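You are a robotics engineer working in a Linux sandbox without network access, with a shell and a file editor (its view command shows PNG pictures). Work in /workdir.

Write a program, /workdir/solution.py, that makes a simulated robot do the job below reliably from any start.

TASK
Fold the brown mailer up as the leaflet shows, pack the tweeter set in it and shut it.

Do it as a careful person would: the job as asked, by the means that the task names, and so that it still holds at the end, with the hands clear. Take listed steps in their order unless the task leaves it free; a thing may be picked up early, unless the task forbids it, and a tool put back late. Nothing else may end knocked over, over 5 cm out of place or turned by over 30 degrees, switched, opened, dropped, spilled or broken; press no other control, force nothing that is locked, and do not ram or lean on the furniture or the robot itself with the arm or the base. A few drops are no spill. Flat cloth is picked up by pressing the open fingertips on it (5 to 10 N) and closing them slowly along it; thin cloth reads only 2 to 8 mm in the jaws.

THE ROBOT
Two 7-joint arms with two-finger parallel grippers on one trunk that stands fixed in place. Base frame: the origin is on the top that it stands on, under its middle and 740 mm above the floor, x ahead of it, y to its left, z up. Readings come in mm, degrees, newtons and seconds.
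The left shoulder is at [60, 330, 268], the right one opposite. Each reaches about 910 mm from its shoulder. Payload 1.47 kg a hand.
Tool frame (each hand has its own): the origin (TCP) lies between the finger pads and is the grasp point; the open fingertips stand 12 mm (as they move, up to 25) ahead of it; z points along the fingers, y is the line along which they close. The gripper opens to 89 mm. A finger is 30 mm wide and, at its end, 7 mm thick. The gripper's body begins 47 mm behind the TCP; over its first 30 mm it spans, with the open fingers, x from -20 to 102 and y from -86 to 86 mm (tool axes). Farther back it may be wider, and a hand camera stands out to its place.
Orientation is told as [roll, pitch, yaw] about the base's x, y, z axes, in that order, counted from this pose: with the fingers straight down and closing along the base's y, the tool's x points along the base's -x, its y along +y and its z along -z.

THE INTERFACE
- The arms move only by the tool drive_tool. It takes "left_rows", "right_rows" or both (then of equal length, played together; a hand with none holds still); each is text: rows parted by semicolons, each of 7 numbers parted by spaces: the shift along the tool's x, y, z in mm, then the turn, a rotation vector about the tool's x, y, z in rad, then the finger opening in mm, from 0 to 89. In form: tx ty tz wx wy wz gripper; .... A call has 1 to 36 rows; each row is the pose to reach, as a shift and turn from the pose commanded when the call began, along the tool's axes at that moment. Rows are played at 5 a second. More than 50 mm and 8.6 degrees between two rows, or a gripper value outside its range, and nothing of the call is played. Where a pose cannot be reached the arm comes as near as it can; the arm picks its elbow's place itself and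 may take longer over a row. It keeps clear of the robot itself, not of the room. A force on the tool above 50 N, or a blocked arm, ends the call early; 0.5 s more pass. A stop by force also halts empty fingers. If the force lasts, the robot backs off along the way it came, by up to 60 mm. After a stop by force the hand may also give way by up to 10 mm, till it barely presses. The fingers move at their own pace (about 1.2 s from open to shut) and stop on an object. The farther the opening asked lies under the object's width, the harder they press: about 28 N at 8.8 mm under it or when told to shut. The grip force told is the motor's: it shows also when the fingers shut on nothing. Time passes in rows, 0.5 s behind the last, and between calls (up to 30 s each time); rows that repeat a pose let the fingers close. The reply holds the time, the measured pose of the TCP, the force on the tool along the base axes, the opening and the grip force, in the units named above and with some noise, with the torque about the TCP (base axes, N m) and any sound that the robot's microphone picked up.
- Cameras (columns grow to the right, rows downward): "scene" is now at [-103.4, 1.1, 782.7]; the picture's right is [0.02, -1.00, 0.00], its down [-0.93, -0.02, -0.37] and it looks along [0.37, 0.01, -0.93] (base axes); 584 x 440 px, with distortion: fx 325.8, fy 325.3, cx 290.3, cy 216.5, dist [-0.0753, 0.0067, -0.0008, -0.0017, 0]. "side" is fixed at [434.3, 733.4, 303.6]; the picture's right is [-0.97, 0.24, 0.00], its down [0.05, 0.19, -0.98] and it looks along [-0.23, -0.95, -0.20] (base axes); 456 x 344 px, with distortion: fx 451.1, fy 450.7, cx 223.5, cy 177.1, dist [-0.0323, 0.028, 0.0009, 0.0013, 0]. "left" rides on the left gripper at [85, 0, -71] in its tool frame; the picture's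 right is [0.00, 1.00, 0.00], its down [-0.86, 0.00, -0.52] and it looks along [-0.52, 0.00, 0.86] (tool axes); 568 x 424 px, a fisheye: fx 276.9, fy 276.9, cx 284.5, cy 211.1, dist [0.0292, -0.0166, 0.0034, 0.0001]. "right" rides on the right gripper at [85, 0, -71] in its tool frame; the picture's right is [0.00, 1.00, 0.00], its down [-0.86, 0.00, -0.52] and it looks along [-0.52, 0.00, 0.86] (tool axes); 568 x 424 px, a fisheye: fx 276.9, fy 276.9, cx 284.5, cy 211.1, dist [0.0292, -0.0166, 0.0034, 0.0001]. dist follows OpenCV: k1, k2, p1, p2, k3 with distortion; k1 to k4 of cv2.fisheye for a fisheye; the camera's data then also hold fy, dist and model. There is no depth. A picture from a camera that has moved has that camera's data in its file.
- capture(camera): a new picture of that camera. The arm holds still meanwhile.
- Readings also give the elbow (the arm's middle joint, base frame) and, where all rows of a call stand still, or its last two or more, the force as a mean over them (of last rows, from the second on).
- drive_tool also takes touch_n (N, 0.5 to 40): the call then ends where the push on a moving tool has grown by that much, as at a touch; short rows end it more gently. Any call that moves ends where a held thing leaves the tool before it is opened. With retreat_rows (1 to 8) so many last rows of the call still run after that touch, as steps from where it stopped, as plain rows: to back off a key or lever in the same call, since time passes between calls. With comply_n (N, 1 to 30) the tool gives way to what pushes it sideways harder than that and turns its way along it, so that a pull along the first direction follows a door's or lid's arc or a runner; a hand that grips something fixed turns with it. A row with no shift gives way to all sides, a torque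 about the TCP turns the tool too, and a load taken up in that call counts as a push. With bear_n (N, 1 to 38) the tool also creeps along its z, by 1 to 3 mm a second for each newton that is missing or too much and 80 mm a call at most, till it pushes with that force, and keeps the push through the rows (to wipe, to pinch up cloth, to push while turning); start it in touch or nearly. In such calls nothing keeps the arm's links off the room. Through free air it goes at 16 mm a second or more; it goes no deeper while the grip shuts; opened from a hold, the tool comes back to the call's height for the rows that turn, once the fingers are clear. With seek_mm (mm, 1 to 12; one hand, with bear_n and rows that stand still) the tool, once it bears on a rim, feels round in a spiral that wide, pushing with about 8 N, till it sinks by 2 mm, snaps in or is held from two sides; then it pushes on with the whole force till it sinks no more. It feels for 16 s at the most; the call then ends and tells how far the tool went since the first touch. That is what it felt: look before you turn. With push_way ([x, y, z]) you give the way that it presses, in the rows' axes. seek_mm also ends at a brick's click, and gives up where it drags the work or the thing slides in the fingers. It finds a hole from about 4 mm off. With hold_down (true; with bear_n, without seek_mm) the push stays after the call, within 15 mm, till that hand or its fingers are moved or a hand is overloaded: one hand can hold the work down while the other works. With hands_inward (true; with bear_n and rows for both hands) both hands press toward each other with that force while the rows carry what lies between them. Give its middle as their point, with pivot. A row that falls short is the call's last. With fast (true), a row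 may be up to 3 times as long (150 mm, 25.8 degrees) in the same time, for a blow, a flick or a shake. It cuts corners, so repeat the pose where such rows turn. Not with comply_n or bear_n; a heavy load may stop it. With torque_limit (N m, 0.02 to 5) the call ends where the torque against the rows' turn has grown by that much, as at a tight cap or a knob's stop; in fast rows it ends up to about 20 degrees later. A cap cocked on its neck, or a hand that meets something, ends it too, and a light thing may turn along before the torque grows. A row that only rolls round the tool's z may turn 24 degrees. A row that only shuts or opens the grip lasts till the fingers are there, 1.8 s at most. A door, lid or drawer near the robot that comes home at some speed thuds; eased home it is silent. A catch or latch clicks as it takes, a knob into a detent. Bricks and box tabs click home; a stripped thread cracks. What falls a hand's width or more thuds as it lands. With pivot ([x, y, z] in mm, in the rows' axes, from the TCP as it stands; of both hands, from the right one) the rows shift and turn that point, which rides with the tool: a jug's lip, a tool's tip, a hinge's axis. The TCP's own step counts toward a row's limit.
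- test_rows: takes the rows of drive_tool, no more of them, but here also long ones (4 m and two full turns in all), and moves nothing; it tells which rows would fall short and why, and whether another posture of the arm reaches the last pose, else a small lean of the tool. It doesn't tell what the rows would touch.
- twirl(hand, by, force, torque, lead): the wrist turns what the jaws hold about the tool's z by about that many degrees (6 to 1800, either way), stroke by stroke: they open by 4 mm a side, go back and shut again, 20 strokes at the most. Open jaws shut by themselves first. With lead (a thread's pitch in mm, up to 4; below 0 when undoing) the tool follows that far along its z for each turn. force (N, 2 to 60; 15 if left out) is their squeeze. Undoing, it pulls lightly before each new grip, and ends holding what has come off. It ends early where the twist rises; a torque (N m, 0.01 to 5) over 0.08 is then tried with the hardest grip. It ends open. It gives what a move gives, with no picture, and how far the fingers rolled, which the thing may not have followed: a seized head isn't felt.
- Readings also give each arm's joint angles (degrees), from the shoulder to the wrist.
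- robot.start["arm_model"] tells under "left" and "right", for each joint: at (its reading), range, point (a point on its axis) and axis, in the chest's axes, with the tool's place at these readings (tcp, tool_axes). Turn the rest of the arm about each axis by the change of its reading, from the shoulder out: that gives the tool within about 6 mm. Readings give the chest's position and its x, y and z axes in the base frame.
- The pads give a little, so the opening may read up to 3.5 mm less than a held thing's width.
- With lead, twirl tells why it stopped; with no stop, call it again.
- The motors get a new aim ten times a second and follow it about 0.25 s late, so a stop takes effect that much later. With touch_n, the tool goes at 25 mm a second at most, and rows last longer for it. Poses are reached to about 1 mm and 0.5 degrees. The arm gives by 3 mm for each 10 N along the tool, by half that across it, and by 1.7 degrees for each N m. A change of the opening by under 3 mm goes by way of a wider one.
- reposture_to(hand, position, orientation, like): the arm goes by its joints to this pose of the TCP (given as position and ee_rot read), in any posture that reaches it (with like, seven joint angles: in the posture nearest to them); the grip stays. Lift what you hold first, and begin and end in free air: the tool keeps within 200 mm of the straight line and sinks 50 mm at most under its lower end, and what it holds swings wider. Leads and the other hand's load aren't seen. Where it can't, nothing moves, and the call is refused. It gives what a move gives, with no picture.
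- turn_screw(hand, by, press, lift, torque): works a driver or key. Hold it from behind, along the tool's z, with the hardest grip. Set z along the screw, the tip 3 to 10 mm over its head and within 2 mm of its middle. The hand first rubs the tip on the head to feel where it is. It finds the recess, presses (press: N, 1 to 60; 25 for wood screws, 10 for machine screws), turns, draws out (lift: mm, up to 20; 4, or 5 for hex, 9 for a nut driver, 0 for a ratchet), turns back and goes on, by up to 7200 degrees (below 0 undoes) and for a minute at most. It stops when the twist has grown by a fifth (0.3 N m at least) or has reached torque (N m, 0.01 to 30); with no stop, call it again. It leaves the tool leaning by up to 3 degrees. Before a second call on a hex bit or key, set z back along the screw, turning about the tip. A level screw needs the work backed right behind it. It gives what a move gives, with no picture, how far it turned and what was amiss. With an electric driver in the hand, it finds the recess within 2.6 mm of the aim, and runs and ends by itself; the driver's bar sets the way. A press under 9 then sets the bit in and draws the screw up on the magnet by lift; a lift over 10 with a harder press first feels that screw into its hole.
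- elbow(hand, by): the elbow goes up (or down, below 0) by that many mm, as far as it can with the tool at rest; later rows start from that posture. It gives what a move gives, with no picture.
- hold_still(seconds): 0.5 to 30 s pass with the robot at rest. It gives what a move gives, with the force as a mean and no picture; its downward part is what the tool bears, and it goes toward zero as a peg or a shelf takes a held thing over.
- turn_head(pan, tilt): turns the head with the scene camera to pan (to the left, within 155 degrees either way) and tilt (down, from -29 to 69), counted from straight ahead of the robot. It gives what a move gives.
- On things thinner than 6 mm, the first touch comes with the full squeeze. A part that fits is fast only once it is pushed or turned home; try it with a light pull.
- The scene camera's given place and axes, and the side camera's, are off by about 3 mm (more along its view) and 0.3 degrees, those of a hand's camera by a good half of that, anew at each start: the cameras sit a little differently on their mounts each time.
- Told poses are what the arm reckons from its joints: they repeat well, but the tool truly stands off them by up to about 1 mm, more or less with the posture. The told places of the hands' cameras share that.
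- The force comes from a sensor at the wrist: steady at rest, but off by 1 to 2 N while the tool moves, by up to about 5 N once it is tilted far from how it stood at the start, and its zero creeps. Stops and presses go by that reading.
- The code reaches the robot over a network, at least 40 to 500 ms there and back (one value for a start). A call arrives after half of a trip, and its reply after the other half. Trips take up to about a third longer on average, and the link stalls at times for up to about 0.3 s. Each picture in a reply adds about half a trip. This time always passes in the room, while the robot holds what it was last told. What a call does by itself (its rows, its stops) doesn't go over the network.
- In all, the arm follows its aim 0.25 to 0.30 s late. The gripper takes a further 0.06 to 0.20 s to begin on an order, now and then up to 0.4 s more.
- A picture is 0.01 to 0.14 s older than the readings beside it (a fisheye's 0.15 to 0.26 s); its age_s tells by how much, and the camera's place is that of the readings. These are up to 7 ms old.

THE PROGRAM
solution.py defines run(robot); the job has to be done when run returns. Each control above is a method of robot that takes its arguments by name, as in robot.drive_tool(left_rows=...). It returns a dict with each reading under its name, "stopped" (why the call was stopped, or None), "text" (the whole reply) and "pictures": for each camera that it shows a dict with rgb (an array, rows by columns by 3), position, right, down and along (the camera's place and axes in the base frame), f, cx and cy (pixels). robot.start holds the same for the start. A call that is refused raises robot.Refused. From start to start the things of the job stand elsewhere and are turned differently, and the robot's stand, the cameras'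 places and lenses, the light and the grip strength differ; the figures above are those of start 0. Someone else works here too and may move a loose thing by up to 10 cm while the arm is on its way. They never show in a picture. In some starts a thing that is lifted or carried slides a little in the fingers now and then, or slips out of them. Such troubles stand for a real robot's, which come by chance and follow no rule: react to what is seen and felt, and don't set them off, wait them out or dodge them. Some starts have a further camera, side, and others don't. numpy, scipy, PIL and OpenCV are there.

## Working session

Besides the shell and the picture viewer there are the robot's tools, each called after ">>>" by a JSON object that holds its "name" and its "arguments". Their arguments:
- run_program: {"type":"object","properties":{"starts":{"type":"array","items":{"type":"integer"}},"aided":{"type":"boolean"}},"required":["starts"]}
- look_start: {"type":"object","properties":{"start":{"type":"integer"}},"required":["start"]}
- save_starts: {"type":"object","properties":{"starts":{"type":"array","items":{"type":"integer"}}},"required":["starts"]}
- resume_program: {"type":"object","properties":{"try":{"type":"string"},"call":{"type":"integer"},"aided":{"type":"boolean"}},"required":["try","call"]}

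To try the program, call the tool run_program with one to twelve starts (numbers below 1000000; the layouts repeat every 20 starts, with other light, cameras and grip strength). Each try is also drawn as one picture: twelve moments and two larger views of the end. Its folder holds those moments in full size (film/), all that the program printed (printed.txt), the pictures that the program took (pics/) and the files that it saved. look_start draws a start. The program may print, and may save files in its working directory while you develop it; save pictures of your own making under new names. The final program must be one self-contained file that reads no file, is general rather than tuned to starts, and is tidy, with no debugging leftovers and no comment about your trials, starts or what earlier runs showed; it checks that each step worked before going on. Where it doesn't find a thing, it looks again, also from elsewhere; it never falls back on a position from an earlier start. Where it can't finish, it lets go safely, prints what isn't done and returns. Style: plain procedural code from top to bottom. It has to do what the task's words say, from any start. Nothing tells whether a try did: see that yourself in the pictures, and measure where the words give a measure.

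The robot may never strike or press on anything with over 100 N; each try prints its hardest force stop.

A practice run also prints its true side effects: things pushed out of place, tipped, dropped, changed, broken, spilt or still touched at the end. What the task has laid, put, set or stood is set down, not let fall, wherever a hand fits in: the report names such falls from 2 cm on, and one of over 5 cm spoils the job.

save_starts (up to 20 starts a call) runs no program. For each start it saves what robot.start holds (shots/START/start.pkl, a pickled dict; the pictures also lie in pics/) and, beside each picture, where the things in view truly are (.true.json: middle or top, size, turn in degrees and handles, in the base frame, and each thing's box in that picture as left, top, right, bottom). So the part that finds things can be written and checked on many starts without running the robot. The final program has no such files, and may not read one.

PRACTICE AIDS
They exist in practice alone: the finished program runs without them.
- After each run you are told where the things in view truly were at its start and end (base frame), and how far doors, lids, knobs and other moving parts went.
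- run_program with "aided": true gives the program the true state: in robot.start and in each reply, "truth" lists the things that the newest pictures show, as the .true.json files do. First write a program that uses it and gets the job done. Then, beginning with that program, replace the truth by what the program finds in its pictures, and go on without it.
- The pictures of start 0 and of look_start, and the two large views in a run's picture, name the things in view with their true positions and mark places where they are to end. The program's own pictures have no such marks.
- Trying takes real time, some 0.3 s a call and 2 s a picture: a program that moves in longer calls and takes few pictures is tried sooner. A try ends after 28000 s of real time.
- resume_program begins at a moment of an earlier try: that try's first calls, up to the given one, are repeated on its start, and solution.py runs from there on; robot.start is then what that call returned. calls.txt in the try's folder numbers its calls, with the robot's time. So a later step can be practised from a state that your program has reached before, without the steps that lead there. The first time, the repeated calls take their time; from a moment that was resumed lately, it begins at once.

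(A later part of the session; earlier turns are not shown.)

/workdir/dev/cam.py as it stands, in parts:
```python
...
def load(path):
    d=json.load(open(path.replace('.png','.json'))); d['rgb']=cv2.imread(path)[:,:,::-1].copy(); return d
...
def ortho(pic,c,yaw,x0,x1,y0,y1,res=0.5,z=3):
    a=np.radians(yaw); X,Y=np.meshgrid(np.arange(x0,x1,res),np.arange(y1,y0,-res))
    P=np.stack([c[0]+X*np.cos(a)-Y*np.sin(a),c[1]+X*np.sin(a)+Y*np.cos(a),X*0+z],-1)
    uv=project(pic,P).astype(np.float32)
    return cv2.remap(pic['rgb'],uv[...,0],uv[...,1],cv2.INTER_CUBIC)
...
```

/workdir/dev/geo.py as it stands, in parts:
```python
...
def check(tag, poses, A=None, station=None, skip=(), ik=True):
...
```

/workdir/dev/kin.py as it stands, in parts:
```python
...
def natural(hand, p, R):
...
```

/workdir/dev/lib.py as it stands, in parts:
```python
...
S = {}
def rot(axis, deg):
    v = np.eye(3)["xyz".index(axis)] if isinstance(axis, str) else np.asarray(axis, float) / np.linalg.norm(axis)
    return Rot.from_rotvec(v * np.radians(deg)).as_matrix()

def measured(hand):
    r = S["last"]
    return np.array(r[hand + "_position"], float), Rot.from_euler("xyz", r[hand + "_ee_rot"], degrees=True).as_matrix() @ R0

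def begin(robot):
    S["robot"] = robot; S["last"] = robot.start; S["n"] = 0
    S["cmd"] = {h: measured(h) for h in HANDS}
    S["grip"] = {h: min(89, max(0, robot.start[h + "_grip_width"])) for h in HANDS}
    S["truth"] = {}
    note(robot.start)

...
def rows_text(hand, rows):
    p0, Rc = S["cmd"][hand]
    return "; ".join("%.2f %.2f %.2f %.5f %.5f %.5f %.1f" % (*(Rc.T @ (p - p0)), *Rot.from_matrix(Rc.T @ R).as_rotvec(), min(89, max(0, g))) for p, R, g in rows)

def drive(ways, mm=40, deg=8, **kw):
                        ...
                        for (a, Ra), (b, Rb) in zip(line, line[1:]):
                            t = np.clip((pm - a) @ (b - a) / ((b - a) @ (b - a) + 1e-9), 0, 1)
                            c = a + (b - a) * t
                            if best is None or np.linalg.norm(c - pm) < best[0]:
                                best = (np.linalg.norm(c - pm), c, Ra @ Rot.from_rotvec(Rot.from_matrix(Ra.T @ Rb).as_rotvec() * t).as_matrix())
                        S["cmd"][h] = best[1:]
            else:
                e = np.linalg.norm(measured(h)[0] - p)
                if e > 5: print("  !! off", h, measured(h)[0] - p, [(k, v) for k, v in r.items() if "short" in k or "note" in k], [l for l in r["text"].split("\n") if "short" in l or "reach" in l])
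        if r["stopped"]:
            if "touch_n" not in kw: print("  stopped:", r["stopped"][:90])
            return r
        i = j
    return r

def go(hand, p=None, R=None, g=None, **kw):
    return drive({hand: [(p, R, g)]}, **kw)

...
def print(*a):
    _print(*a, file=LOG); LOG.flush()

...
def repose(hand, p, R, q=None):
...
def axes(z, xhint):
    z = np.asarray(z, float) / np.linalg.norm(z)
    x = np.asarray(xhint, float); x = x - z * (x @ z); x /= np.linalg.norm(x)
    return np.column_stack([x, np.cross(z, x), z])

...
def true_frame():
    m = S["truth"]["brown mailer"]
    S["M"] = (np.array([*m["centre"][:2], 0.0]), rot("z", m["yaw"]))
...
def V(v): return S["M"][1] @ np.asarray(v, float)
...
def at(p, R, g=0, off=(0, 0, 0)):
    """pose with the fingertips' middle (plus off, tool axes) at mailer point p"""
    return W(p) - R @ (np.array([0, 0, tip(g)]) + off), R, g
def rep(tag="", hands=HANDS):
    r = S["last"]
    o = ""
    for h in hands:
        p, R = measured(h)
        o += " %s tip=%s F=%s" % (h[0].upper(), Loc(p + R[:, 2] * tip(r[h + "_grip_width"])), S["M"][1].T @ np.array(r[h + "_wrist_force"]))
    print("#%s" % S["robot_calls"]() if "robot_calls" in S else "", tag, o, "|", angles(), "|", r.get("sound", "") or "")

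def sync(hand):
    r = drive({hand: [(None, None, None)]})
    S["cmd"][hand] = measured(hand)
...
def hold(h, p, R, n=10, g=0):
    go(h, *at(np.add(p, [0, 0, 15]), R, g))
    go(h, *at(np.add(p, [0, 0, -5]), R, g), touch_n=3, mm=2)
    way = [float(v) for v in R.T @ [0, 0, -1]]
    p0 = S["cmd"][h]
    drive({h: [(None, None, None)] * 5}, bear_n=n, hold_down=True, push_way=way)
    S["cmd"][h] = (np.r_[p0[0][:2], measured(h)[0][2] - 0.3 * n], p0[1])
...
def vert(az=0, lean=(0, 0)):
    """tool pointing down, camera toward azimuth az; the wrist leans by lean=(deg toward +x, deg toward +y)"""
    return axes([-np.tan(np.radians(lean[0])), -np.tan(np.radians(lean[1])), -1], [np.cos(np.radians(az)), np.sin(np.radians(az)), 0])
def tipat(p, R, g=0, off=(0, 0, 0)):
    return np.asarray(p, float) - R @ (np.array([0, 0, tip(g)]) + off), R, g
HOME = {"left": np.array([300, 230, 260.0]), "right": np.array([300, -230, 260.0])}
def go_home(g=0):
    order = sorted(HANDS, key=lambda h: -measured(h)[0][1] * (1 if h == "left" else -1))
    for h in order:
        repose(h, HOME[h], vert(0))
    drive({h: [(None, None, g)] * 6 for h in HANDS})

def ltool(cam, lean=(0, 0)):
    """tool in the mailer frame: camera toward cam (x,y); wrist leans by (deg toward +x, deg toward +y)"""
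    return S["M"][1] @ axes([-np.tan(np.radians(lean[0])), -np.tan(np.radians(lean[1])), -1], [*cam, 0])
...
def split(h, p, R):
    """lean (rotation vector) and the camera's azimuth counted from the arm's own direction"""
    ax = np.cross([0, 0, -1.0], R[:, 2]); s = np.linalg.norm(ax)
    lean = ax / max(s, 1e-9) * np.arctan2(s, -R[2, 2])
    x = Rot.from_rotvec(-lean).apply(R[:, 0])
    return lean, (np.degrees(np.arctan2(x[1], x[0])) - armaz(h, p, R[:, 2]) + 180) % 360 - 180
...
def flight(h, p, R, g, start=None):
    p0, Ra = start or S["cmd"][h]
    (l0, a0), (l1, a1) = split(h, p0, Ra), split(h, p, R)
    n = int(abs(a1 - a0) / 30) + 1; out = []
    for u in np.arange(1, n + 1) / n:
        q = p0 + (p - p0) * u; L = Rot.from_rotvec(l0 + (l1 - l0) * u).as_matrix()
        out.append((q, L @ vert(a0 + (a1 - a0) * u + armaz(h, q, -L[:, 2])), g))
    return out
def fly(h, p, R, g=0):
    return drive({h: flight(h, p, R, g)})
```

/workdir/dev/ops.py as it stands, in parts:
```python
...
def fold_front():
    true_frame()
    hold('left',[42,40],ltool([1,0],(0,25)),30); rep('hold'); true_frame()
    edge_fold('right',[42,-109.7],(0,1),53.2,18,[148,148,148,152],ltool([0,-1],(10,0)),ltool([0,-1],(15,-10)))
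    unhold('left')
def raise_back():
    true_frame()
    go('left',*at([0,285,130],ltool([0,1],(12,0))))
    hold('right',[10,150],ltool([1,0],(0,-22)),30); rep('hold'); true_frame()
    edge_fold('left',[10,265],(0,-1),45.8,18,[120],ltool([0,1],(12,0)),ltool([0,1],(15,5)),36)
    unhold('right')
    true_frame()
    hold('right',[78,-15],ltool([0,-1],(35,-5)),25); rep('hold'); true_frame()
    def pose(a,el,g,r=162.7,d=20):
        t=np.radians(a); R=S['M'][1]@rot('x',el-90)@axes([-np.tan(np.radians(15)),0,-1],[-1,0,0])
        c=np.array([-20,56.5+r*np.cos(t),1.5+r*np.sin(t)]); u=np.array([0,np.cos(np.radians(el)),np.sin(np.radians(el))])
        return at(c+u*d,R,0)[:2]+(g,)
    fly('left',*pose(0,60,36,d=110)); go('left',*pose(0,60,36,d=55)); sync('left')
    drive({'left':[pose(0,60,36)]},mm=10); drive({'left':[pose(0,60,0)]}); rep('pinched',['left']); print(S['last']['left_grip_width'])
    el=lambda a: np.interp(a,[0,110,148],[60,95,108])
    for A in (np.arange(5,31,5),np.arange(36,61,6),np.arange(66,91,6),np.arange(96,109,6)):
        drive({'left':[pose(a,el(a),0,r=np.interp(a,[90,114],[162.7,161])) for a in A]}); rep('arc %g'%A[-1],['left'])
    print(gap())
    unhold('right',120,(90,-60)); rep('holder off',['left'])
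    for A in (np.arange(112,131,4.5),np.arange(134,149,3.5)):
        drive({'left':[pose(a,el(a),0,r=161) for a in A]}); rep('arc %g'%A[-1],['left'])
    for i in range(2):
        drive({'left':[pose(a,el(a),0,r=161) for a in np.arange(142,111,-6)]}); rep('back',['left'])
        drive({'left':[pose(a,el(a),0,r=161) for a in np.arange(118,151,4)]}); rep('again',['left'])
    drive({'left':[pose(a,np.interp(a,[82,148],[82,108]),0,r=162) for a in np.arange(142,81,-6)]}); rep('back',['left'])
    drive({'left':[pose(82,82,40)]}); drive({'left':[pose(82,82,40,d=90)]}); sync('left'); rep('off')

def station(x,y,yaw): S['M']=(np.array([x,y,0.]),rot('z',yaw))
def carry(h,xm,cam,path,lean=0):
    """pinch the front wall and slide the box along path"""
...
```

```bash
cd /workdir; sed -n '/pinched/,$p' $(dev/last)/log.txt | cut -c1-250; tail -1 $(dev/last)/calls.txt | cut -c1-100
```

```text
 pinched  L tip=[-20.1 229.7  18.7] F=[-0.3  2.7 -0.1] | M=[219.0, -143.0, 2.0] 2 tilt0 FW=83.5 lfe=-11.7 rfe=-11.7 TF=60.3 | 
3.3
 arc 30  L tip=[-20.3 204.1 101.4] F=[ 1.3 -3.1 -4.6] | M=[220.0, -142.0, 2.0] 2 tilt0 FW=83.5 BW=24 lfe=-11.7 rfe=-11.7 LID=9.3 TF=36.3 | 
 arc 60  L tip=[-20.4 141.2 161.8] F=[ 1.3 -0.4 -5. ] | M=[220.0, -143.0, 2.0] 2 tilt0 FW=83.5 BW=54.1 lfe=-11.7 rfe=-11.7 LID=8.8 TF=16.4 | 
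 arc 90  L tip=[-20.   57.6 183.8] F=[ 1.   2.1 -4.9] | M=[220.0, -143.0, 2.0] 2 tilt0 FW=83.5 BW=84.8 lfe=-11.7 rfe=-11.7 LID=7.2 TF=-2.9 | 
  !! off left [-0.1 10.8  4.7] [] ['left hand out of reach, approached as far as the arm can: row 3 (row 3: the arm would meet the other arm; short by 11.0 mm and 1.0 degrees)']
 arc 108  L tip=[-19.8  15.3 179.4] F=[ 1.1  2.1 -0.6] | M=[220.0, -143.0, 2.0] 2 tilt0 FW=83.5 BW=99.5 lfe=-11.7 rfe=-11.7 LID=6.9 rw=-1.7 TF=-12.7 | 
(117.6, 'flange')
 holder off  L tip=[-19.8  15.3 180.6] F=[-0.3  0.8  2.6] | M=[220.0, -148.0, 2.0] 2 tilt0 FW=83.2 BW=97.9 lfe=-11.7 rfe=-11.7 LID=6.6 rw=-0.5 TF=-11.2 | 
  !! off left [-0.3  9.7  6.6] [] []
 arc 130  L tip=[-20.2 -41.8 150.7] F=[-0.4 -0.1  2.7] | M=[219.0, -138.0, 2.0] 2 tilt0 FW=83.1 BW=122.8 lfe=-11.7 rfe=-11.7 LID=6.9 rw=-0.5 TF=-28.5 | 
  !! off left [0.1 9.1 7.3] [] []
 arc 148  L tip=[-19.8 -77.5 112.8] F=[-0.1  0.7  2.5] | M=[220.0, -137.0, 2.0] 2 tilt0 FW=83 BW=136.8 lfe=-11.7 rfe=-11.7 rbe=-1.9 LID=13 rw=-0.5 TF=-42.3 | 
  !! off left [ 0.  11.3  5.1] [] []
 back  L tip=[-19.6   4.9 175.5] F=[0.4 0.5 1.6] | M=[220.0, -140.0, 2.0] 2 tilt0 FW=82.8 BW=106.3 lfe=-11.7 rfe=-11.7 lbe=-1.2 rbe=-1.2 LID=4.1 rw=-0.5 TF=-15.7 | 
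  !! off left [-0.8  9.4  8. ] [] []
 again  L tip=[-20.6 -80.2 108.6] F=[-1.   1.1  2.5] | M=[220.0, -137.0, 2.0] 1 tilt0 FW=82.7 BW=137.8 lfe=-11.7 rfe=-11.7 rbe=-3.1 LID=14 rw=-0.5 TF=-44.4 | 
  !! off left [ 0.4 11.1  5.5] [] []
 back  L tip=[-19.3   4.7 175.9] F=[ 0.9 -0.2  2.2] | M=[220.0, -142.0, 2.0] 1 tilt0 FW=82.5 BW=105.8 lfe=-11.7 rfe=-11.7 lbe=-1.1 rbe=-1.1 LID=3.6 rw=-0.5 TF=-14.8 | 
  !! off left [-0.7  9.1  7.8] [] []
 again  L tip=[-20.4 -80.4 108.5] F=[-0.8  0.9  2.5] | M=[220.0, -138.0, 2.0] 1 tilt0 FW=82.5 BW=137.8 lfe=-11.6 rfe=-11.6 rbe=-3 LID=13.8 rw=-0.5 TF=-44.2 | 
  !! off left [-0.5 11.2  1.3] [] []
 back  L tip=[-20.2  92.6 182.9] F=[-0.2  0.5 -0.7] | M=[220.0, -137.0, 3.0] 2 tilt1 FW=82.4 BW=78.5 rfe=-11.6 lbe=-1.1 rbe=-1.1 LID=1.5 rw=-0.5 | 
  !! off left [-0.4 11.1  1.4] [] []
  !! off left [ 0.2 12.9  1.1] [] []
  !! off left [ 0.3 12.8  1. ] [] []
 off  L tip=[-19.2 104.  253.1] F=[-0.1  0.2 -0.3] R tip=[167.6 -75.2 116. ] F=[ 0.1 -0.3 -0.6] | M=[220.0, -137.0, 2.0] 2 tilt0 FW=82.4 BW=74.2 rfe=-11.6 lbe=-1.1 rbe=-1.1 LID=1.2 rw=-0.5 | 
repose right [-12.3 -29.6  -0.1 135.9  -0.   73.7 -12.3] [-11.5 -29.3  -0.7 135.7  -0.4  73.8 -11.9] [ 0.2  0.  -0.6] None
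 FW pinched 2.9  L tip=[ 24.4 -59.3  27.5] F=[ 0.   0.4 -0.3] | M=[220.0, -137.0, 2.0] 2 tilt0 FW=84.5 BW=73.7 lfe=-11.6 rfe=-11.6 lbe=-1.1 rbe=-1.1 lt=0.9 LID=1.1 rw=-0.5 | 
 carried  L tip=[ 25.4 -59.6  28.6] F=[-0.1 -0.4 -0.2] | M=[223.0, -4.0, 3.0] -91 tilt1 FW=84.1 BW=70.9 lfe=-11.6 rfe=-11.6 lbe=-1.1 rbe=-1.1 lt=0.5 LID=0.9 rw=-0.5 | 
 off  L tip=[ 24.9 -67.3 158.7] F=[-0.1  0.  -0.5] R tip=[399.7 155.3 255.2] F=[ 0.2  0.2 -0.6] | M=[224.0, -3.0, 2.0] -91 tilt0 FW=83.6 BW=70.5 lfe=-11.6 rfe=-11.6 lbe=-1.1 rbe=-1.1 LID=0.9 rw=-0.5 | 
repose right [ 22.5 -44.3   0.1 148.3   0.1  76.   22.6] [ 23.  -44.2  -0.2 148.3  -0.2  76.1  23. ] [-0.7  0.2 -0.6] None
repose left [ 22.5 -44.3   0.1 148.3   0.1  76.   22.6] [ 21.9 -44.2   0.4 148.2   0.5  76.2  22.2] [-0.4  0.1  0. ] None
 end  L tip=[-230.    74.6  235.8] F=[-0.2  0.  -0.5] R tip=[230.1  75.  235.4] F=[ 0.2  0.1 -0.4] | M=[224.0, -3.0, 2.0] -91 tilt0 rfe=-11.6 lbe=-1.1 rbe=-1.1 lt=0.5 LID=0.9 rw=-0.5 | 
136 253.7 s drive_tool
```

```bash
cd /workdir; cat > solution.py <<'E'
import sys; sys.path.insert(0,'/workdir/dev')
from ops import *
from lib import print
import re
def run(robot):
    begin(robot); true_frame()
    repose('right',[300,-450,300],vert(0))
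    repose('left',HOME['left'],vert(0))
    u=np.array([np.cos(np.radians(-45)),np.sin(np.radians(-45)),0]); B=np.array([60,330,0])
    for z in (3,60):
      for lean,sd in ((-20,0),(-10,0),(0,0),(10,0),(20,0),(30,0),(0,20),(15,20)):
            o='z %d lean %d side %d:'%(z,lean,sd)
            for cam in (0,100,-135):
                R=rot('z',-45)@vert(cam,(-lean,sd))
                rows=flight('left',*tipat(B+u*400+[0,0,z],R))
                n=len(rows); ds=np.arange(390,100,-10)
                rows+=[tipat(B+u*d+[0,0,z],R) for d in ds]
                r=robot.test_rows(left_rows=rows_text('left',rows))
                m=re.search(r'row (\d+): ([^;]*); short by ([\d.]+)',r['text'])
                if m:
                    d=ds[int(m[1])-n-1]+float(m[3]); p,RR,_=tipat(B+u*d+[0,0,z],R); q,e=natural('left',p,RR)
                    o+='  cam%d: %.0f (wrist %.0f J4 %.0f J2 %.0f) %s'%(cam,d,np.hypot(*(p-RR[:,2]*247-B)[:2]),q[3],q[1],m[2][-16:])
                else: o+='  ok'
            print(o)
E
```

```text
(no output)
```

>>> {"name": "resume_program", "arguments": {"try": "014_start7", "call": 36, "aided": true}}

```text
start 7: the program ran to its end; ended at 82 s after 50 calls; force stops 0; side effects: none; picture: runs/022_start7/film.png
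truly, at the start (base frame, mm): brown mailer middle [246.0, -151.0, 2.0], turned 79.0 degrees; tweeter set middle [205.0, 242.0, 19.0], turned 65.0 degrees; brown mailer inside top [242.0, -150.0, 3.0], turned 79.0 degrees; brown mailer right inner wall middle [280.0, 30.0, 2.0], turned to 0.0 degrees (shut 90.0, open 0.0); brown mailer left front ear middle [305.0, -283.0, 2.0], turned to -0.0 degrees (shut 90.0, open 0.0); brown mailer right wall top middle [275.0, 1.0, 2.0], turned to 0.0 degrees (shut 90.0, open 0.0); brown mailer right front ear middle [349.0, -48.0, 2.0], turned to -0.0 degrees (shut 90.0, open 0.0); brown mailer right outer wall middle [269.0, -28.0, 2.0], turned to -0.0 degrees (shut 90.0, open 0.0); brown mailer front wall middle [328.0, -166.0, 2.0], turned to 0.0 degrees (shut 90.0, open 0.0); brown mailer left wall top middle [218.0, -303.0, 2.0], turned to 0.0 degrees (shut 90.0, open 0.0); brown mailer left outer wall middle [224.0, -274.0, 2.0], turned to -0.0 degrees (shut 90.0, open 0.0); brown mailer left inner wall middle [213.0, -332.0, 2.0], turned to 0.0 degrees (shut 90.0, open 0.0); brown mailer right back ear middle [188.0, -18.0, 2.0], turned to 0.0 degrees (shut 90.0, open 0.0); brown mailer left back ear middle [144.0, -254.0, 2.0], turned to 0.0 degrees (shut 90.0, open 0.0); brown mailer right lid wing middle [103.0, -16.0, 2.0], turned to 0.0 degrees (shut 90.0, open 0.0); brown mailer back wall middle [165.0, -136.0, 2.0], turned to -0.0 degrees (shut 90.0, open 0.0)
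truly, at the end (base frame, mm): brown mailer middle [218.0, -142.0, 2.0], turned 2.0 degrees; tweeter set middle [205.0, 242.0, 19.0], turned 65.0 degrees; brown mailer inside top [217.0, -138.0, 3.0], turned 2.0 degrees; brown mailer tuck flap middle [210.0, 100.0, 2.0], turned to -0.0 degrees (shut 90.0, open 0.0); brown mailer right lid wing middle [319.0, 27.0, 2.0], turned to 0.0 degrees (shut 90.0, open 0.0); brown mailer lid middle [212.0, 22.0, 2.0], turned to 0.1 degrees (shut 90.0, open 0.0); brown mailer right front ear middle [340.0, -220.0, 2.0], turned to -0.1 degrees (shut 90.0, open 0.0); brown mailer front wall middle [220.0, -225.0, 2.0], turned to -0.4 degrees (shut 90.0, open 0.0); brown mailer left lid wing middle [106.0, 20.0, 2.0], turned to 0.1 degrees (shut 90.0, open 0.0); brown mailer right back ear middle [335.0, -57.0, 2.0], turned to 0.0 degrees (shut 90.0, open 0.0); brown mailer back wall middle [215.0, -59.0, 2.0], turned to 0.2 degrees (shut 90.0, open 0.0); brown mailer left front ear middle [100.0, -228.0, 2.0], turned to 0.3 degrees (shut 90.0, open 0.0); brown mailer right outer wall middle [342.0, -138.0, 2.0], turned to 0.0 degrees (shut 90.0, open 0.0); brown mailer right wall top middle [372.0, -137.0, 2.0], turned to -0.0 degrees (shut 90.0, open 0.0); brown mailer left back ear middle [95.0, -64.0, 2.0], turned to 0.1 degrees (shut 90.0, open 0.0); brown mailer right inner wall middle [402.0, -136.0, 2.0], turned to -0.0 degrees (shut 90.0, open 0.0)
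truly, parts that move: brown mailer right inner wall turns from 90 (shut) to 0 (open) degrees: 0 at the start, 0 to 0 on the way, -0 at the end; brown mailer left front ear turns from 90 (shut) to 0 (open) degrees: -0 at the start, -0 to 0.3 on the way, 0.3 at the end; brown mailer right wall top turns from 90 (shut) to 0 (open) degrees: 0 at the start, 0 to 0 on the way, -0 at the end; brown mailer right front ear turns from 90 (shut) to 0 (open) degrees: -0 at the start, -0.1 to -0 on the way, -0.1 at the end; brown mailer right outer wall turns from 90 (shut) to 0 (open) degrees: -0 at the start, -0 to -0 on the way, 0 at the end; brown mailer front wall turns from 90 (shut) to 0 (open) degrees: 0 at the start, -0.4 to 0 on the way, -0.4 at the end; brown mailer left wall top turns from 90 (shut) to 0 (open) degrees: 0 at the start, 0 to 1.2 on the way, 1.2 at the end; brown mailer left outer wall turns from 90 (shut) to 0 (open) degrees: -0 at the start, -0 to 0.1 on the way, 0.1 at the end
```

```bash
cd /workdir; cat $(dev/last)/log.txt | cut -c1-250
```

```text
repose right [-26.5 -42.2  -0.1 140.6  -0.1  81.6 -26.5] [-27.7 -42.2   0.7 140.6   0.5  81.6 -27.3] [-0.4 -0.5  0.7] None
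repose left [ 22.5 -44.3   0.1 148.3   0.1  76.   22.6] [ 22.  -44.5   0.3 148.4   0.5  75.9  22.1] [0.  0.2 0.1] None
z 3 lean -20 side 0:  ok  ok  ok
z 3 lean -10 side 0:  cam0: 127 (wrist 174 J4 180 J2 -48) at the shoulder)  cam100: 127 (wrist 174 J4 180 J2 -48) at the shoulder)  cam-135: 127 (wrist 174 J4 180 J2 -89) at the shoulder)
z 3 lean 0 side 0:  cam0: 180 (wrist 180 J4 180 J2 -40) at the shoulder)  cam100: 180 (wrist 180 J4 180 J2 -40) at the shoulder)  cam-135: 180 (wrist 180 J4 180 J2 -70) at the shoulder)
z 3 lean 10 side 0:  cam0: 219 (wrist 172 J4 180 J2 -36) at the shoulder)  cam100: 219 (wrist 172 J4 180 J2 -36) at the shoulder)  cam-135: 219 (wrist 172 J4 180 J2 -44) at the shoulder)
z 3 lean 20 side 0:  cam0: 230 (wrist 137 J4 180 J2 -115) the robot's body  cam100: 231 (wrist 138 J4 171 J2 -12) the robot's body  cam-135: 230 (wrist 137 J4 173 J2 -14) the robot's body
z 3 lean 30 side 0:  cam0: 254 (wrist 118 J4 180 J2 -115) the robot's body  cam100: 257 (wrist 121 J4 180 J2 -95) the robot's body  cam-135: 254 (wrist 118 J4 180 J2 -80) the robot's body
z 3 lean 0 side 20:  cam0: 148 (wrist 175 J4 180 J2 -41) at the shoulder)  cam100: 148 (wrist 175 J4 180 J2 -41) at the shoulder)  cam-135: 195 (wrist 216 J4 176 J2 -24) the robot's body
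z 3 lean 15 side 20:  cam0: 212 (wrist 171 J4 180 J2 -28) at the shoulder)  cam100: 212 (wrist 171 J4 180 J2 -28) at the shoulder)  cam-135: 249 (wrist 204 J4 176 J2 -16) the robot's body
z 60 lean -20 side 0:  ok  ok  ok
z 60 lean -10 side 0:  ok  ok  ok
z 60 lean 0 side 0:  cam0: 151 (wrist 151 J4 180 J2 -80) at the shoulder)  cam100: 151 (wrist 151 J4 180 J2 -80) at the shoulder)  cam-135: 151 (wrist 151 J4 180 J2 -113) at the shoulder)
z 60 lean 10 side 0:  cam0: 209 (wrist 162 J4 180 J2 -68) at the shoulder)  cam100: 209 (wrist 162 J4 180 J2 -68) at the shoulder)  cam-135: 215 (wrist 168 J4 180 J2 -97) at the shoulder)
z 60 lean 20 side 0:  cam0: 261 (wrist 168 J4 180 J2 -53) at the shoulder)  cam100: 261 (wrist 168 J4 180 J2 -53) at the shoulder)  cam-135: 261 (wrist 168 J4 180 J2 -71) at the shoulder)
z 60 lean 30 side 0:  cam0: 285 (wrist 149 J4 180 J2 -51) the robot's body  cam100: 285 (wrist 149 J4 169 J2 -22) the robot's body  cam-135: 245 (wrist 109 J4 180 J2 -115) the robot's body
z 60 lean 0 side 20:  cam0: 126 (wrist 156 J4 180 J2 -73) at the shoulder)  cam100: 126 (wrist 156 J4 180 J2 -73) at the shoulder)  cam-135: 174 (wrist 197 J4 176 J2 -61) the robot's body
z 60 lean 15 side 20:  cam0: 210 (wrist 170 J4 180 J2 -59) at the shoulder)  cam100: 210 (wrist 170 J4 180 J2 -59) at the shoulder)  cam-135: 259 (wrist 213 J4 175 J2 -38) the robot's body
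```

```bash
cd /workdir; cat > /tmp/o.py <<'E'
import sys; sys.path.insert(0,'/workdir/dev')
from cam import *
ims=[]
for s in range(20):
    p=load('shots/%d/pics/000_scene.png'%s)
    im=ortho(p,(0,0),-90,-560,560,-150,480,3.5,0)
    for x,y in ((235,330),(235,-330),(230,0),(0,0)):
        cv2.circle(im,(int((560-y)/3.5),int((480-x)/3.5)),3,(255,0,0),-1)
    cv2.putText(im,str(s),(3,14),0,0.5,(255,255,0)); ims.append(im)
M=np.vstack([np.hstack(ims[i:i+4]) for i in range(0,20,4)])
cv2.imwrite('v.png',M[:,:,::-1])
E
python3 /tmp/o.py
```

```text
(no output)
```

View /workdir/v.png

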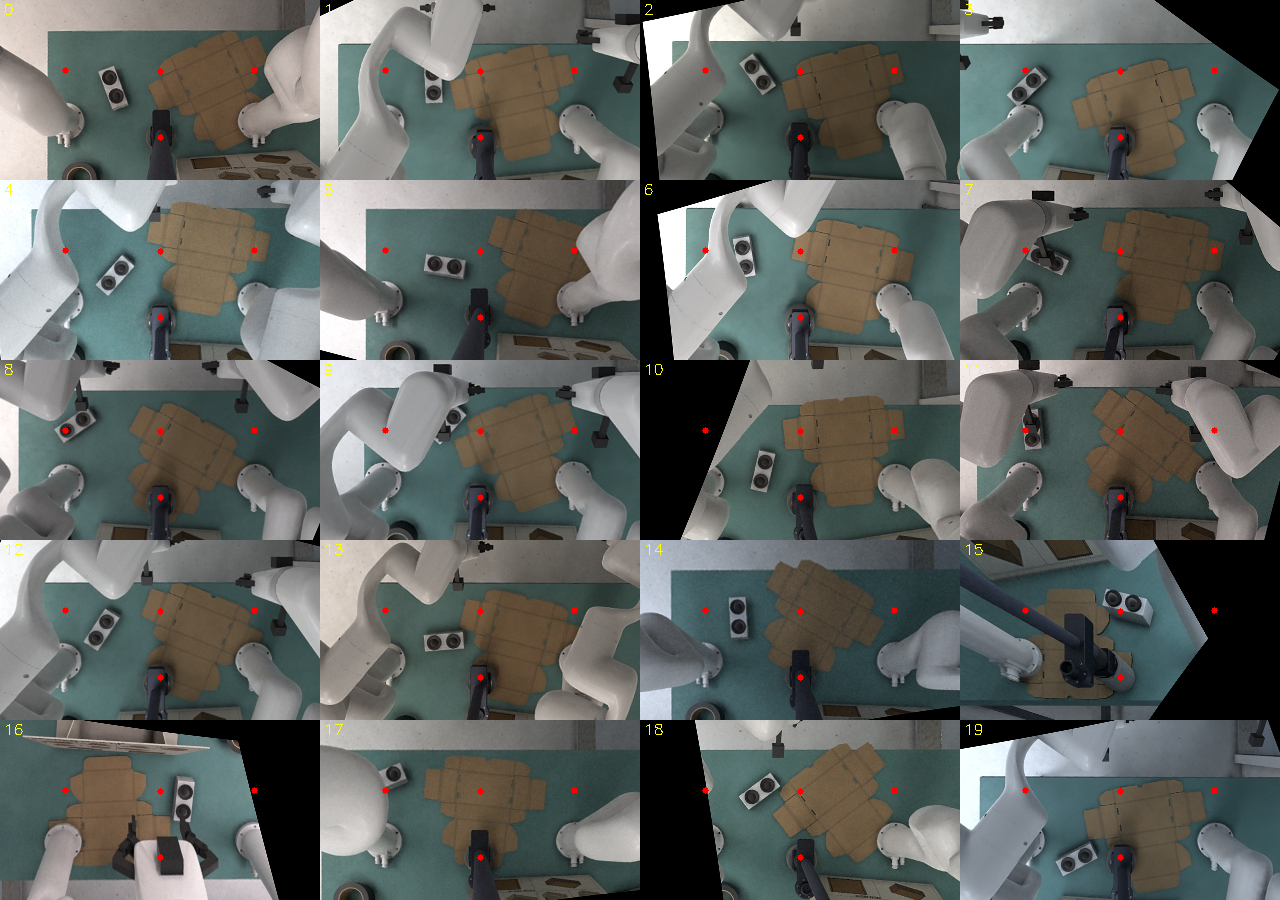

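```bash
cd /workdir; python3 - <<'E'
s=open('/workdir/dev/lib.py').read()
s=s.replace('''if e > 5: print("  !! off", h, measured(h)[0] - p, [(k, v) for k, v in r.items() if "short" in k or "note" in k], [l for l in r["text"].split("\\n") if "short" in l or "reach" in l])''',
'''why = [l for l in r["text"].split("\\n") if l.startswith(h) and "out of reach" in l]
                if why or e > 9: print("  !! off", h, measured(h)[0] - p, why)
                if why:
                    S["cmd"][h] = measured(h)
                    if e > 6: raise SystemExit("short")''')
open('/workdir/dev/lib.py','w').write(s)
s=open('/workdir/dev/ops.py').read()
s=s.replace("axes([-np.tan(np.radians(15)),0,-1],[-1,0,0])","axes([0,0,-1],[-1,0,0])")
s=s.replace("el=lambda a: np.interp(a,[0,110,148],[60,95,108])","el=lambda a: np.interp(a,[0,105,150],[60,80,105])")
s=s.replace("np.arange(96,109,6)","np.arange(95,106,5)").replace("np.arange(112,131,4.5)","np.arange(110,131,4)").replace("np.arange(134,149,3.5)","np.arange(134,155,4)")
s=s.replace("np.arange(142,111,-6)","np.arange(148,111,-6)").replace("np.arange(118,151,4)","np.arange(118,155,4)")
s=s.replace("[82,148],[82,108]),0,r=162) for a in np.arange(142,81,-6)","[82,148],[82,105]),0,r=162) for a in np.arange(148,81,-6)")
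s+='''
def ear_pose(s,w,phi,r=33,z=17,back=0):
    t=np.radians(phi); d=np.array([s*np.cos(t),-w*np.sin(t),0]); n=np.array([-s*np.sin(t),-w*np.cos(t),0])
    if w>0: R=ltool([0,-1],(s*np.interp(phi,[70,150],[28,5]),np.interp(phi,[80,140],[0,-15])))
    else: R=ltool([s,0],(0,np.interp(phi,[0,90],[0,5])))
    Q=S['M'][1].T@R
    return at(np.array([95*s,58.5*w,z])+d*r-n*(1.5+back+15*abs(n@Q[:,0])+7*abs(n@Q[:,1])),R)
def ear(h,s,w,top=158):
    p,R,g=ear_pose(s,w,-12,r=38,back=8)
    fly(h,p+V([25*s if w>0 else 0,0,110]),R); go(h,p+V([10*s if w>0 else 0,0,30])); sync(h); go(h,p,R)
    for A in ([0,15,30,45,60,75,90],[105,120,135,148,top,top]):
        drive({h:[ear_pose(s,w,a) for a in A]}); rep('ear %d'%A[-1],[h])
    drive({h:[ear_pose(s,w,a) for a in (145,130,115,100,85,70,60)]}); rep('ear back',[h])
    go(h,S['cmd'][h][0]+V([25*s,0,15])); go(h,S['cmd'][h][0]+V([15*s,-20*w,70])); sync(h)
def base_hold(h,s,n=25):
    true_frame(); hold(h,[-65*s,-8],ltool([-s,0],(-12*s,0)),n); rep('hold'); true_frame()
def park(h,to,lean):
    T=S['truth']['tweeter set']; c=np.array([*T['centre'][:2],16.]); az=(T['yaw']+90)%180-90
    R=vert(az); fly(h,c+[0,0,150],R,89); go(h,c+[0,0,50]); sync(h); go(h,c+[0,0,3]); go(h,g=45); print('grip',S['last'][h+'_grip_width'])
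    go(h,c+[0,0,60]); fly(h,np.array([*to,60.]),vert(0),45); go(h,np.array([*to,12.]),touch_n=2,mm=3); go(h,g=89); go(h,np.array([*to,200.])); sync(h)
'''
open('/workdir/dev/ops.py','w').write(s)
E
cat > /tmp/a.py <<'E'
import sys; sys.path.insert(0,'/workdir/dev')
import os; os.chdir('/tmp')
from ops import *
import lib, geo
print=lib._print
st=(230,0,-90); station(*st)
H=at([-65,-8,3],ltool([-1,0],(-12,0)))
for w,k in ((1,'rbe'),(-1,'rfe')):
  for a in (-12,30,60,90,120,140,158):
    A=dict(FW=83,BW=81,LID=2,TF=10,rfe=-12,rbe=88 if w<0 else 0); A[k]=a
    geo.check('%s %d'%(k,a),{'right':ear_pose(1,w,a),**({'left':H} if a>150 else {})},A,st)
E
python3 /tmp/a.py
cat > solution.py <<'E'
import sys; sys.path.insert(0,'/workdir/dev')
from ops import *
from lib import print
def run(robot):
    begin(robot); true_frame()
    go('left',np.array([420,300,260.]))
    repose('left',[300,520,300],vert(0))
    park('right',(240,320),0)
    fly('right',HOME['right'],vert(0),0)
    go_home()
    fold_front()
    raise_back()
    go('left',S['cmd']['left'][0]+[40,0,30])
    go('right',S['cmd']['right'][0]+[0,0,120])
    repose('right',[380,-400,280],vert(0))
    fly('left',np.array([260,-190,290.]),vert(0),40)
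    carry('left',25,1,[(280,-130,0),(290,-60,-30),(280,0,-60),(230,2,-90)])
    go('left',S['cmd']['left'][0]+[0,0,120])
    go_home()
    rep('end')
    base_hold('left',1)
    ear('right',1,1)
    ear('right',1,-1)
E
```

```text
rbe -12: r[mast 149.2 z48 x340 J4=163 J6=24 J7=142 rw-body -16 rbe-fing -6 BW-tip 22]
rbe 30: r[mast 125.2 z48 x315 J4=168 J6=24 J7=142 rw-body -10 rbe-tip -0]
rbe 60: r[mast 116.4 z48 x295 J4=170 J6=22 J7=143 rbe-tip -0 rw-body2 3 BW-tip 22]
rbe 90: r[mast 105.6 z51 x277 J4=170 J6=12 J7=157 rw-rear -5 rbe-tip 0 BW-tip 17]
rbe 120: r[mast 92.2 z54 x262 J4=176 J6=-2 J7=-120 rbe-tip 1 rw-rear 9 LID-rear 16]
rbe 140: r[mast 74.0 z54 x263 J4=169 J6=6 J7=-82 rbe-tip 1 rw-rear 19 BW-tip 19]
rbe 158: r[mast 69.3 z56 x268 J4=166 J6=11 J7=-85 rbe-tip 2 BW-tip 13 LID-rear 14] l[mast 107.2 z45 x253 J4=168 J6=9 J7=115 FW-link2 12 lfe-link2 14 lw-body 23] hands (59.2, 'body')
rfe -12: r[mast 75.8 z63 x178 J4=177 J6=29 J7=145 rfe-fing -6 FW-fing 14]
rfe 30: r[mast 88.1 z62 x202 J4=176 J6=29 J7=140 rfe-fing -6 FW-fing 20]
rfe 60: r[mast 105.0 z62 x220 J4=173 J6=29 J7=137 rfe-fing -4 FW-fing 19]
rfe 90: r[mast 111.3 z61 x236 J4=168 J6=29 J7=135 rfe-fing 0 rbe-fing 19 FW-link 22]
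rfe 120: r[mast 106.3 z61 x240 J4=165 J6=29 J7=137 rfe-fing 1 rbe-fing 15]
rfe 140: r[mast 97.4 z61 x237 J4=163 J6=29 J7=139 rfe-fing -0 rbe-fing 18 FW-link 23]
rfe 158: r[mast 85.7 z61 x228 J4=162 J6=29 J7=141 rfe-fing -1 FW-link 16] l[mast 107.2 z45 x253 J4=168 J6=9 J7=115 FW-link2 12 lfe-link2 14 lw-body 23] hands (41.5, 'rear')
```

```bash
cd /workdir; python3 - <<'E'
s=open('/workdir/dev/ops.py').read()
s=s.replace("def ear_pose(s,w,phi,r=33,z=17,back=0):\n","def ear_pose(s,w,phi,z=17,back=0):\n    r=np.interp(phi,[30,90],[46,36]) if w>0 else 35\n")
s=s.replace("ear_pose(s,w,-12,r=38,back=8)","ear_pose(s,w,-12 if w<0 else -2,back=10)")
s=s.replace("(s*np.interp(phi,[70,150],[28,5]),np.interp(phi,[80,140],[0,-15])))","(s*np.interp(phi,[30,60,100,150],[36,28,20,5]),np.interp(phi,[30,70,120],[8,0,-13])))")
s=s.replace("(0,np.interp(phi,[0,90],[0,5]))","(0,np.interp(phi,[0,90],[8,5]))")
s=s.replace("n*(1.5+back+","n*(1.5+back+(5*np.interp(phi,[30,90],[1,0]) if w<0 else 0)+")
open('/workdir/dev/ops.py','w').write(s)
E
python3 /tmp/a.py
```

```text
rbe -12: r[mast 142.4 z40 x359 J4=159 J6=39 J7=134 rbe-tip -2 rw-body 4]
rbe 30: r[mast 109.8 z40 x324 J4=166 J6=38 J7=133 rbe-tip 0 rw-body 9]
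rbe 60: r[mast 112.8 z48 x292 J4=171 J6=24 J7=145 rbe-tip 0 rw-body2 7]
rbe 90: r[mast 91.8 z51 x268 J4=170 J6=7 J7=152 rbe-tip 0 rw-rear 0 BW-tip 20]
rbe 120: r[mast 86.2 z53 x259 J4=175 J6=-5 J7=-93 rbe-tip 1 rw-rear 18 LID-rear 22]
rbe 140: r[mast 73.9 z55 x261 J4=170 J6=6 J7=-93 rbe-tip 1 rw-rear 16 LID-rear 17]
rbe 158: r[mast 70.1 z57 x267 J4=166 J6=11 J7=-93 rbe-tip 1 LID-rear 11 rw-rear 11] l[mast 107.2 z45 x253 J4=168 J6=9 J7=115 FW-link2 12 lfe-link2 14 lw-body 23] hands (56.5, 'body')
rfe -12: r[mast 79.8 z60 x184 J4=174 J6=33 J7=137 rfe-fing -4 FW-fing 14]
rfe 30: r[mast 89.4 z60 x206 J4=174 J6=33 J7=134 rfe-fing -4]
rfe 60: r[mast 106.9 z61 x224 J4=172 J6=31 J7=133 rfe-fing -2 FW-fing 22]
rfe 90: r[mast 113.0 z61 x238 J4=168 J6=29 J7=135 rfe-fing 0 rbe-fing 17]
rfe 120: r[mast 107.4 z61 x242 J4=164 J6=29 J7=137 rfe-fing -0 rbe-fing 13]
rfe 140: r[mast 98.1 z61 x238 J4=163 J6=29 J7=139 rfe-fing 0 rbe-fing 18]
rfe 158: r[mast 85.9 z61 x229 J4=162 J6=29 J7=141 rfe-fing 0 FW-link 16] l[mast 107.2 z45 x253 J4=168 J6=9 J7=115 FW-link2 12 lfe-link2 14 lw-body 23] hands (39.7, 'rear')
```

```bash
cd /workdir; sed -i 's/np.interp(phi,\[30,60,100,150\],\[36,28,20,5\]),np.interp(phi,\[30,70,120\],\[8,0,-13\])/np.interp(phi,[30,60,90,130],[36,28,20,0]),np.interp(phi,[30,70,110],[8,0,-9])/' dev/ops.py; python3 /tmp/a.py | head -7
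```

```text
rbe -12: r[mast 142.4 z40 x359 J4=159 J6=39 J7=134 rbe-tip -2 rw-body 4]
rbe 30: r[mast 109.8 z40 x324 J4=166 J6=38 J7=133 rbe-tip 0 rw-body 9]
rbe 60: r[mast 112.8 z48 x292 J4=171 J6=24 J7=145 rbe-tip 0 rw-body2 7]
rbe 90: r[mast 99.1 z52 x269 J4=171 J6=9 J7=162 rw-rear -1 rbe-tip 0 BW-tip 20]
rbe 120: r[mast 82.2 z58 x259 J4=170 J6=12 J7=-111 rbe-tip 1 rw-rear 11 LID-rear 12]
rbe 140: r[mast 72.2 z60 x261 J4=164 J6=19 J7=-106 rbe-tip 1 LID-rear 9 rw-rear 9]
rbe 158: r[mast 72.9 z60 x267 J4=162 J6=20 J7=-105 rbe-tip 1 LID-rear 3 rw-rear 3] l[mast 107.2 z45 x253 J4=168 J6=9 J7=115 FW-link2 12 lfe-link2 14 lw-body 23] hands (48.3, 'body')
```

>>> {"name": "resume_program", "arguments": {"try": "014_start7", "call": 36, "aided": true}}

```text
start 7: the program crashed; ended at 83 s after 4 calls; force stops 0; side effects: none; picture: runs/023_start7/film.png
truly, at the start (base frame, mm): brown mailer middle [246.0, -151.0, 2.0], turned 79.0 degrees; tweeter set middle [205.0, 242.0, 19.0], turned 65.0 degrees; brown mailer inside top [242.0, -150.0, 3.0], turned 79.0 degrees; brown mailer right inner wall middle [280.0, 30.0, 2.0], turned to 0.0 degrees (shut 90.0, open 0.0); brown mailer left front ear middle [305.0, -283.0, 2.0], turned to -0.0 degrees (shut 90.0, open 0.0); brown mailer right wall top middle [275.0, 1.0, 2.0], turned to 0.0 degrees (shut 90.0, open 0.0); brown mailer right front ear middle [349.0, -48.0, 2.0], turned to -0.0 degrees (shut 90.0, open 0.0); brown mailer right outer wall middle [269.0, -28.0, 2.0], turned to -0.0 degrees (shut 90.0, open 0.0); brown mailer front wall middle [328.0, -166.0, 2.0], turned to 0.0 degrees (shut 90.0, open 0.0); brown mailer left wall top middle [218.0, -303.0, 2.0], turned to 0.0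 degrees (shut 90.0, open 0.0); brown mailer left outer wall middle [224.0, -274.0, 2.0], turned to -0.0 degrees (shut 90.0, open 0.0); brown mailer left inner wall middle [213.0, -332.0, 2.0], turned to 0.0 degrees (shut 90.0, open 0.0); brown mailer right back ear middle [188.0, -18.0, 2.0], turned to 0.0 degrees (shut 90.0, open 0.0); brown mailer left back ear middle [144.0, -254.0, 2.0], turned to 0.0 degrees (shut 90.0, open 0.0); brown mailer right lid wing middle [103.0, -16.0, 2.0], turned to 0.0 degrees (shut 90.0, open 0.0); brown mailer back wall middle [165.0, -136.0, 2.0], turned to -0.0 degrees (shut 90.0, open 0.0)
truly, at the end (base frame, mm): brown mailer middle [218.0, -142.0, 2.0], turned 2.0 degrees; tweeter set middle [205.0, 242.0, 19.0], turned 65.0 degrees; brown mailer inside top [217.0, -138.0, 3.0], turned 2.0 degrees; brown mailer tuck flap middle [210.0, 100.0, 2.0], turned to -0.0 degrees (shut 90.0, open 0.0); brown mailer lid middle [212.0, 22.0, 2.0], turned to 0.1 degrees (shut 90.0, open 0.0); brown mailer right lid wing middle [319.0, 27.0, 2.0], turned to 0.0 degrees (shut 90.0, open 0.0); brown mailer left lid wing middle [106.0, 20.0, 2.0], turned to 0.1 degrees (shut 90.0, open 0.0); brown mailer back wall middle [215.0, -59.0, 2.0], turned to 0.2 degrees (shut 90.0, open 0.0); brown mailer right back ear middle [335.0, -57.0, 2.0], turned to 0.0 degrees (shut 90.0, open 0.0); brown mailer left back ear middle [95.0, -64.0, 2.0], turned to 0.1 degrees (shut 90.0, open 0.0); duct tape middle [-140.0, 370.0, 24.0], turned 90.0 degrees; brown mailer right outer wall middle [342.0, -138.0, 2.0], turned to 0.0 degrees (shut 90.0, open 0.0); brown mailer left outer wall middle [93.0, -146.0, 2.0], turned to 0.1 degrees (shut 90.0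, open 0.0); brown mailer right wall top middle [372.0, -137.0, 2.0], turned to -0.0 degrees (shut 90.0, open 0.0); brown mailer left wall top middle [63.0, -147.0, 2.0], turned to 1.2 degrees (shut 90.0, open 0.0); brown mailer right inner wall middle [402.0, -136.0, 2.0], turned to -0.0 degrees (shut 90.0, open 0.0)
truly, parts that move: brown mailer right inner wall turns from 90 (shut) to 0 (open) degrees: 0 at the start, 0 to 0 on the way, -0 at the end; brown mailer left front ear turns from 90 (shut) to 0 (open) degrees: -0 at the start, -0 to 0.3 on the way, 0.3 at the end; brown mailer right wall top turns from 90 (shut) to 0 (open) degrees: 0 at the start, 0 to 0 on the way, -0 at the end; brown mailer right front ear turns from 90 (shut) to 0 (open) degrees: -0 at the start, -0.1 to -0 on the way, -0.1 at the end; brown mailer right outer wall turns from 90 (shut) to 0 (open) degrees: -0 at the start, -0 to -0 on the way, 0 at the end; brown mailer front wall turns from 90 (shut) to 0 (open) degrees: 0 at the start, -0.4 to 0 on the way, -0.4 at the end; brown mailer left wall top turns from 90 (shut) to 0 (open) degrees: 0 at the start, 0 to 1.2 on the way, 1.2 at the end; brown mailer left outer wall turns from 90 (shut) to 0 (open) degrees: -0 at the start, -0 to 0.1 on the way, 0.1 at the end
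short
```

```bash
cd /workdir; sed -n '/pinched/,$p' $(dev/last)/log.txt | sed 's/lfe=-11.. //; s/\.0,/,/g' | cut -c1-220; tail -1 $(dev/last)/calls.txt | cut -c1-100
```

```text
40 83.2 s drive_tool
```

```bash
cd /workdir; cat $(dev/last)/log.txt | cut -c1-260; tail -4 $(dev/last)/calls.txt | cut -c1-200
```

```text
repose left [-38.3 -34.1  -0.1 135.8  -0.   78.4 -38.3] [-39.1 -34.1   0.5 135.7   0.3  78.4 -38.7] [0.  0.2 0.1] None
  stopped: stopped in row 13 (left hand): the arm was blocked (arm near the other arm); the commanded
  !! off right [  3.3 -23.   27.9] ['right hand out of reach, approached as far as the arm can: row 3 (row 3: the arm would meet the other arm; short by 36.0 mm and 0.0 degrees)']
37 77.0 s drive_tool
38 78.9 s reposture_to
39 82.0 s drive_tool
40 83.2 s drive_tool
```

```bash
cd /workdir; python3 - <<'E'
s=open('/workdir/dev/ops.py').read()
i=s.index('def park(')
s=s[:i]+'''def park(h,to,lean,flip=0):
    T=S['truth']['tweeter set']; c=np.array([*T['centre'][:2],12.]); az=(T['yaw']+90)%180-90+flip
    R=rot('z',az)@vert(0,(lean,0)); fly(h,*tipat(c+[0,0,150],R,89)); go(h,*tipat(c+[0,0,45],R,89)); sync(h); go(h,*tipat(c,R,57)[:2],89); go(h,g=45); print('grip',S['last'][h+'_grip_width'])
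    go(h,tipat(c+[0,0,40],R,57)[0]); R=vert(0,(lean,0)); fly(h,tipat([*to,52],R,57)[0],R,45); go(h,tipat([*to,20],R,57)[0]);  go(h,tipat([*to,8],R,57)[0],touch_n=2,mm=3); go(h,g=89); go(h,tipat([*to,200],R,57)[0]); sync(h)
'''
open('/workdir/dev/ops.py','w').write(s)
s=open('/workdir/solution.py').read()
s=s.replace("""    go('left',np.array([420,300,260.]))
    repose('left',[300,520,300],vert(0))
    park('right',(240,320),0)
    fly('right',HOME['right'],vert(0),0)
""","""    go_home()
    park('left',(230,330),22,-180)
""")
open('/workdir/solution.py','w').write(s)
E
```

```text
(no output)
```

>>> {"name": "resume_program", "arguments": {"try": "014_start7", "call": 36, "aided": true}}

```text
start 7: the program crashed; ended at 214 s after 79 calls; force stops 0; side effects: pk mailer is still touched; picture: runs/024_start7/film.png
truly, at the start (base frame, mm): brown mailer middle [246.0, -151.0, 2.0], turned 79.0 degrees; tweeter set middle [205.0, 242.0, 19.0], turned 65.0 degrees; brown mailer inside top [242.0, -150.0, 3.0], turned 79.0 degrees; brown mailer right inner wall middle [280.0, 30.0, 2.0], turned to 0.0 degrees (shut 90.0, open 0.0); brown mailer left front ear middle [305.0, -283.0, 2.0], turned to -0.0 degrees (shut 90.0, open 0.0); brown mailer right wall top middle [275.0, 1.0, 2.0], turned to 0.0 degrees (shut 90.0, open 0.0); brown mailer right front ear middle [349.0, -48.0, 2.0], turned to -0.0 degrees (shut 90.0, open 0.0); brown mailer right outer wall middle [269.0, -28.0, 2.0], turned to -0.0 degrees (shut 90.0, open 0.0); brown mailer front wall middle [328.0, -166.0, 2.0], turned to 0.0 degrees (shut 90.0, open 0.0); brown mailer left wall top middle [218.0, -303.0, 2.0], turned to 0.0 degrees (shut 90.0, open 0.0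); brown mailer left outer wall middle [224.0, -274.0, 2.0], turned to -0.0 degrees (shut 90.0, open 0.0); brown mailer left inner wall middle [213.0, -332.0, 2.0], turned to 0.0 degrees (shut 90.0, open 0.0); brown mailer right back ear middle [188.0, -18.0, 2.0], turned to 0.0 degrees (shut 90.0, open 0.0); brown mailer left back ear middle [144.0, -254.0, 2.0], turned to 0.0 degrees (shut 90.0, open 0.0); brown mailer right lid wing middle [103.0, -16.0, 2.0], turned to 0.0 degrees (shut 90.0, open 0.0); brown mailer back wall middle [165.0, -136.0, 2.0], turned to -0.0 degrees (shut 90.0, open 0.0)
truly, at the end (base frame, mm): brown mailer middle [219.0, -143.0, 2.0], turned 2.0 degrees; tweeter set middle [232.0, 331.0, 19.0], turned 180.0 degrees; brown mailer inside top [219.0, -139.0, 3.0], turned 2.0 degrees; brown mailer right outer wall middle [344.0, -140.0, 2.0], turned to 0.1 degrees (shut 90.0, open 0.0); brown mailer right front ear middle [340.0, -204.0, 26.0], turned to -11.9 degrees (shut 90.0, open 0.0); brown mailer right wall top middle [373.0, -139.0, 2.0], turned to -0.0 degrees (shut 90.0, open 0.0); brown mailer right inner wall middle [403.0, -138.0, 2.0], turned to -0.0 degrees (shut 90.0, open 0.0); brown mailer front wall middle [221.0, -203.0, 28.0], turned to 83.6 degrees (shut 90.0, open 0.0); brown mailer right back ear middle [336.0, -58.0, 2.0], turned to 0.2 degrees (shut 90.0, open 0.0); brown mailer tuck flap middle [212.0, 87.0, 22.0], turned to 60.4 degrees (shut 90.0, open 0.0); brown mailer back wall middle [216.0, -60.0, 2.0], turned to -0.0 degrees (shut 90.0, open 0.0); brown mailer lid middle [214.0, 21.0, 2.0], turned to 0.0 degrees (shut 90.0, open 0.0); brown mailer right lid wing middle [320.0, 26.0, 2.0], turned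 to 0.4 degrees (shut 90.0, open 0.0); brown mailer left lid wing middle [107.0, 19.0, 2.0], turned to 0.3 degrees (shut 90.0, open 0.0); brown mailer left front ear middle [102.0, -211.0, 26.0], turned to -11.9 degrees (shut 90.0, open 0.0); brown mailer left outer wall middle [94.0, -147.0, 2.0], turned to -0.0 degrees (shut 90.0, open 0.0)
truly, parts that move: brown mailer right inner wall turns from 90 (shut) to 0 (open) degrees: 0 at the start, 0 to 0 on the way, -0 at the end; brown mailer left front ear turns from 90 (shut) to 0 (open) degrees: -0 at the start, -29.2 to 0.3 on the way, -11.9 at the end; brown mailer right wall top turns from 90 (shut) to 0 (open) degrees: 0 at the start, 0 to 0 on the way, -0 at the end; brown mailer right front ear turns from 90 (shut) to 0 (open) degrees: -0 at the start, -29.2 to -0 on the way, -11.9 at the end; brown mailer right outer wall turns from 90 (shut) to 0 (open) degrees: -0 at the start, -0 to 0.1 on the way, 0.1 at the end; brown mailer front wall turns from 90 (shut) to 0 (open) degrees: 0 at the start, -0.4 to 147.6 on the way, 83.6 at the end; brown mailer left wall top turns from 90 (shut) to 0 (open) degrees: 0 at the start, 0 to 1.2 on the way, 1.1 at the end; brown mailer left outer wall turns from 90 (shut) to 0 (open) degrees: -0 at the start, -0 to 0.1 on the way, -0 at the end
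short
```

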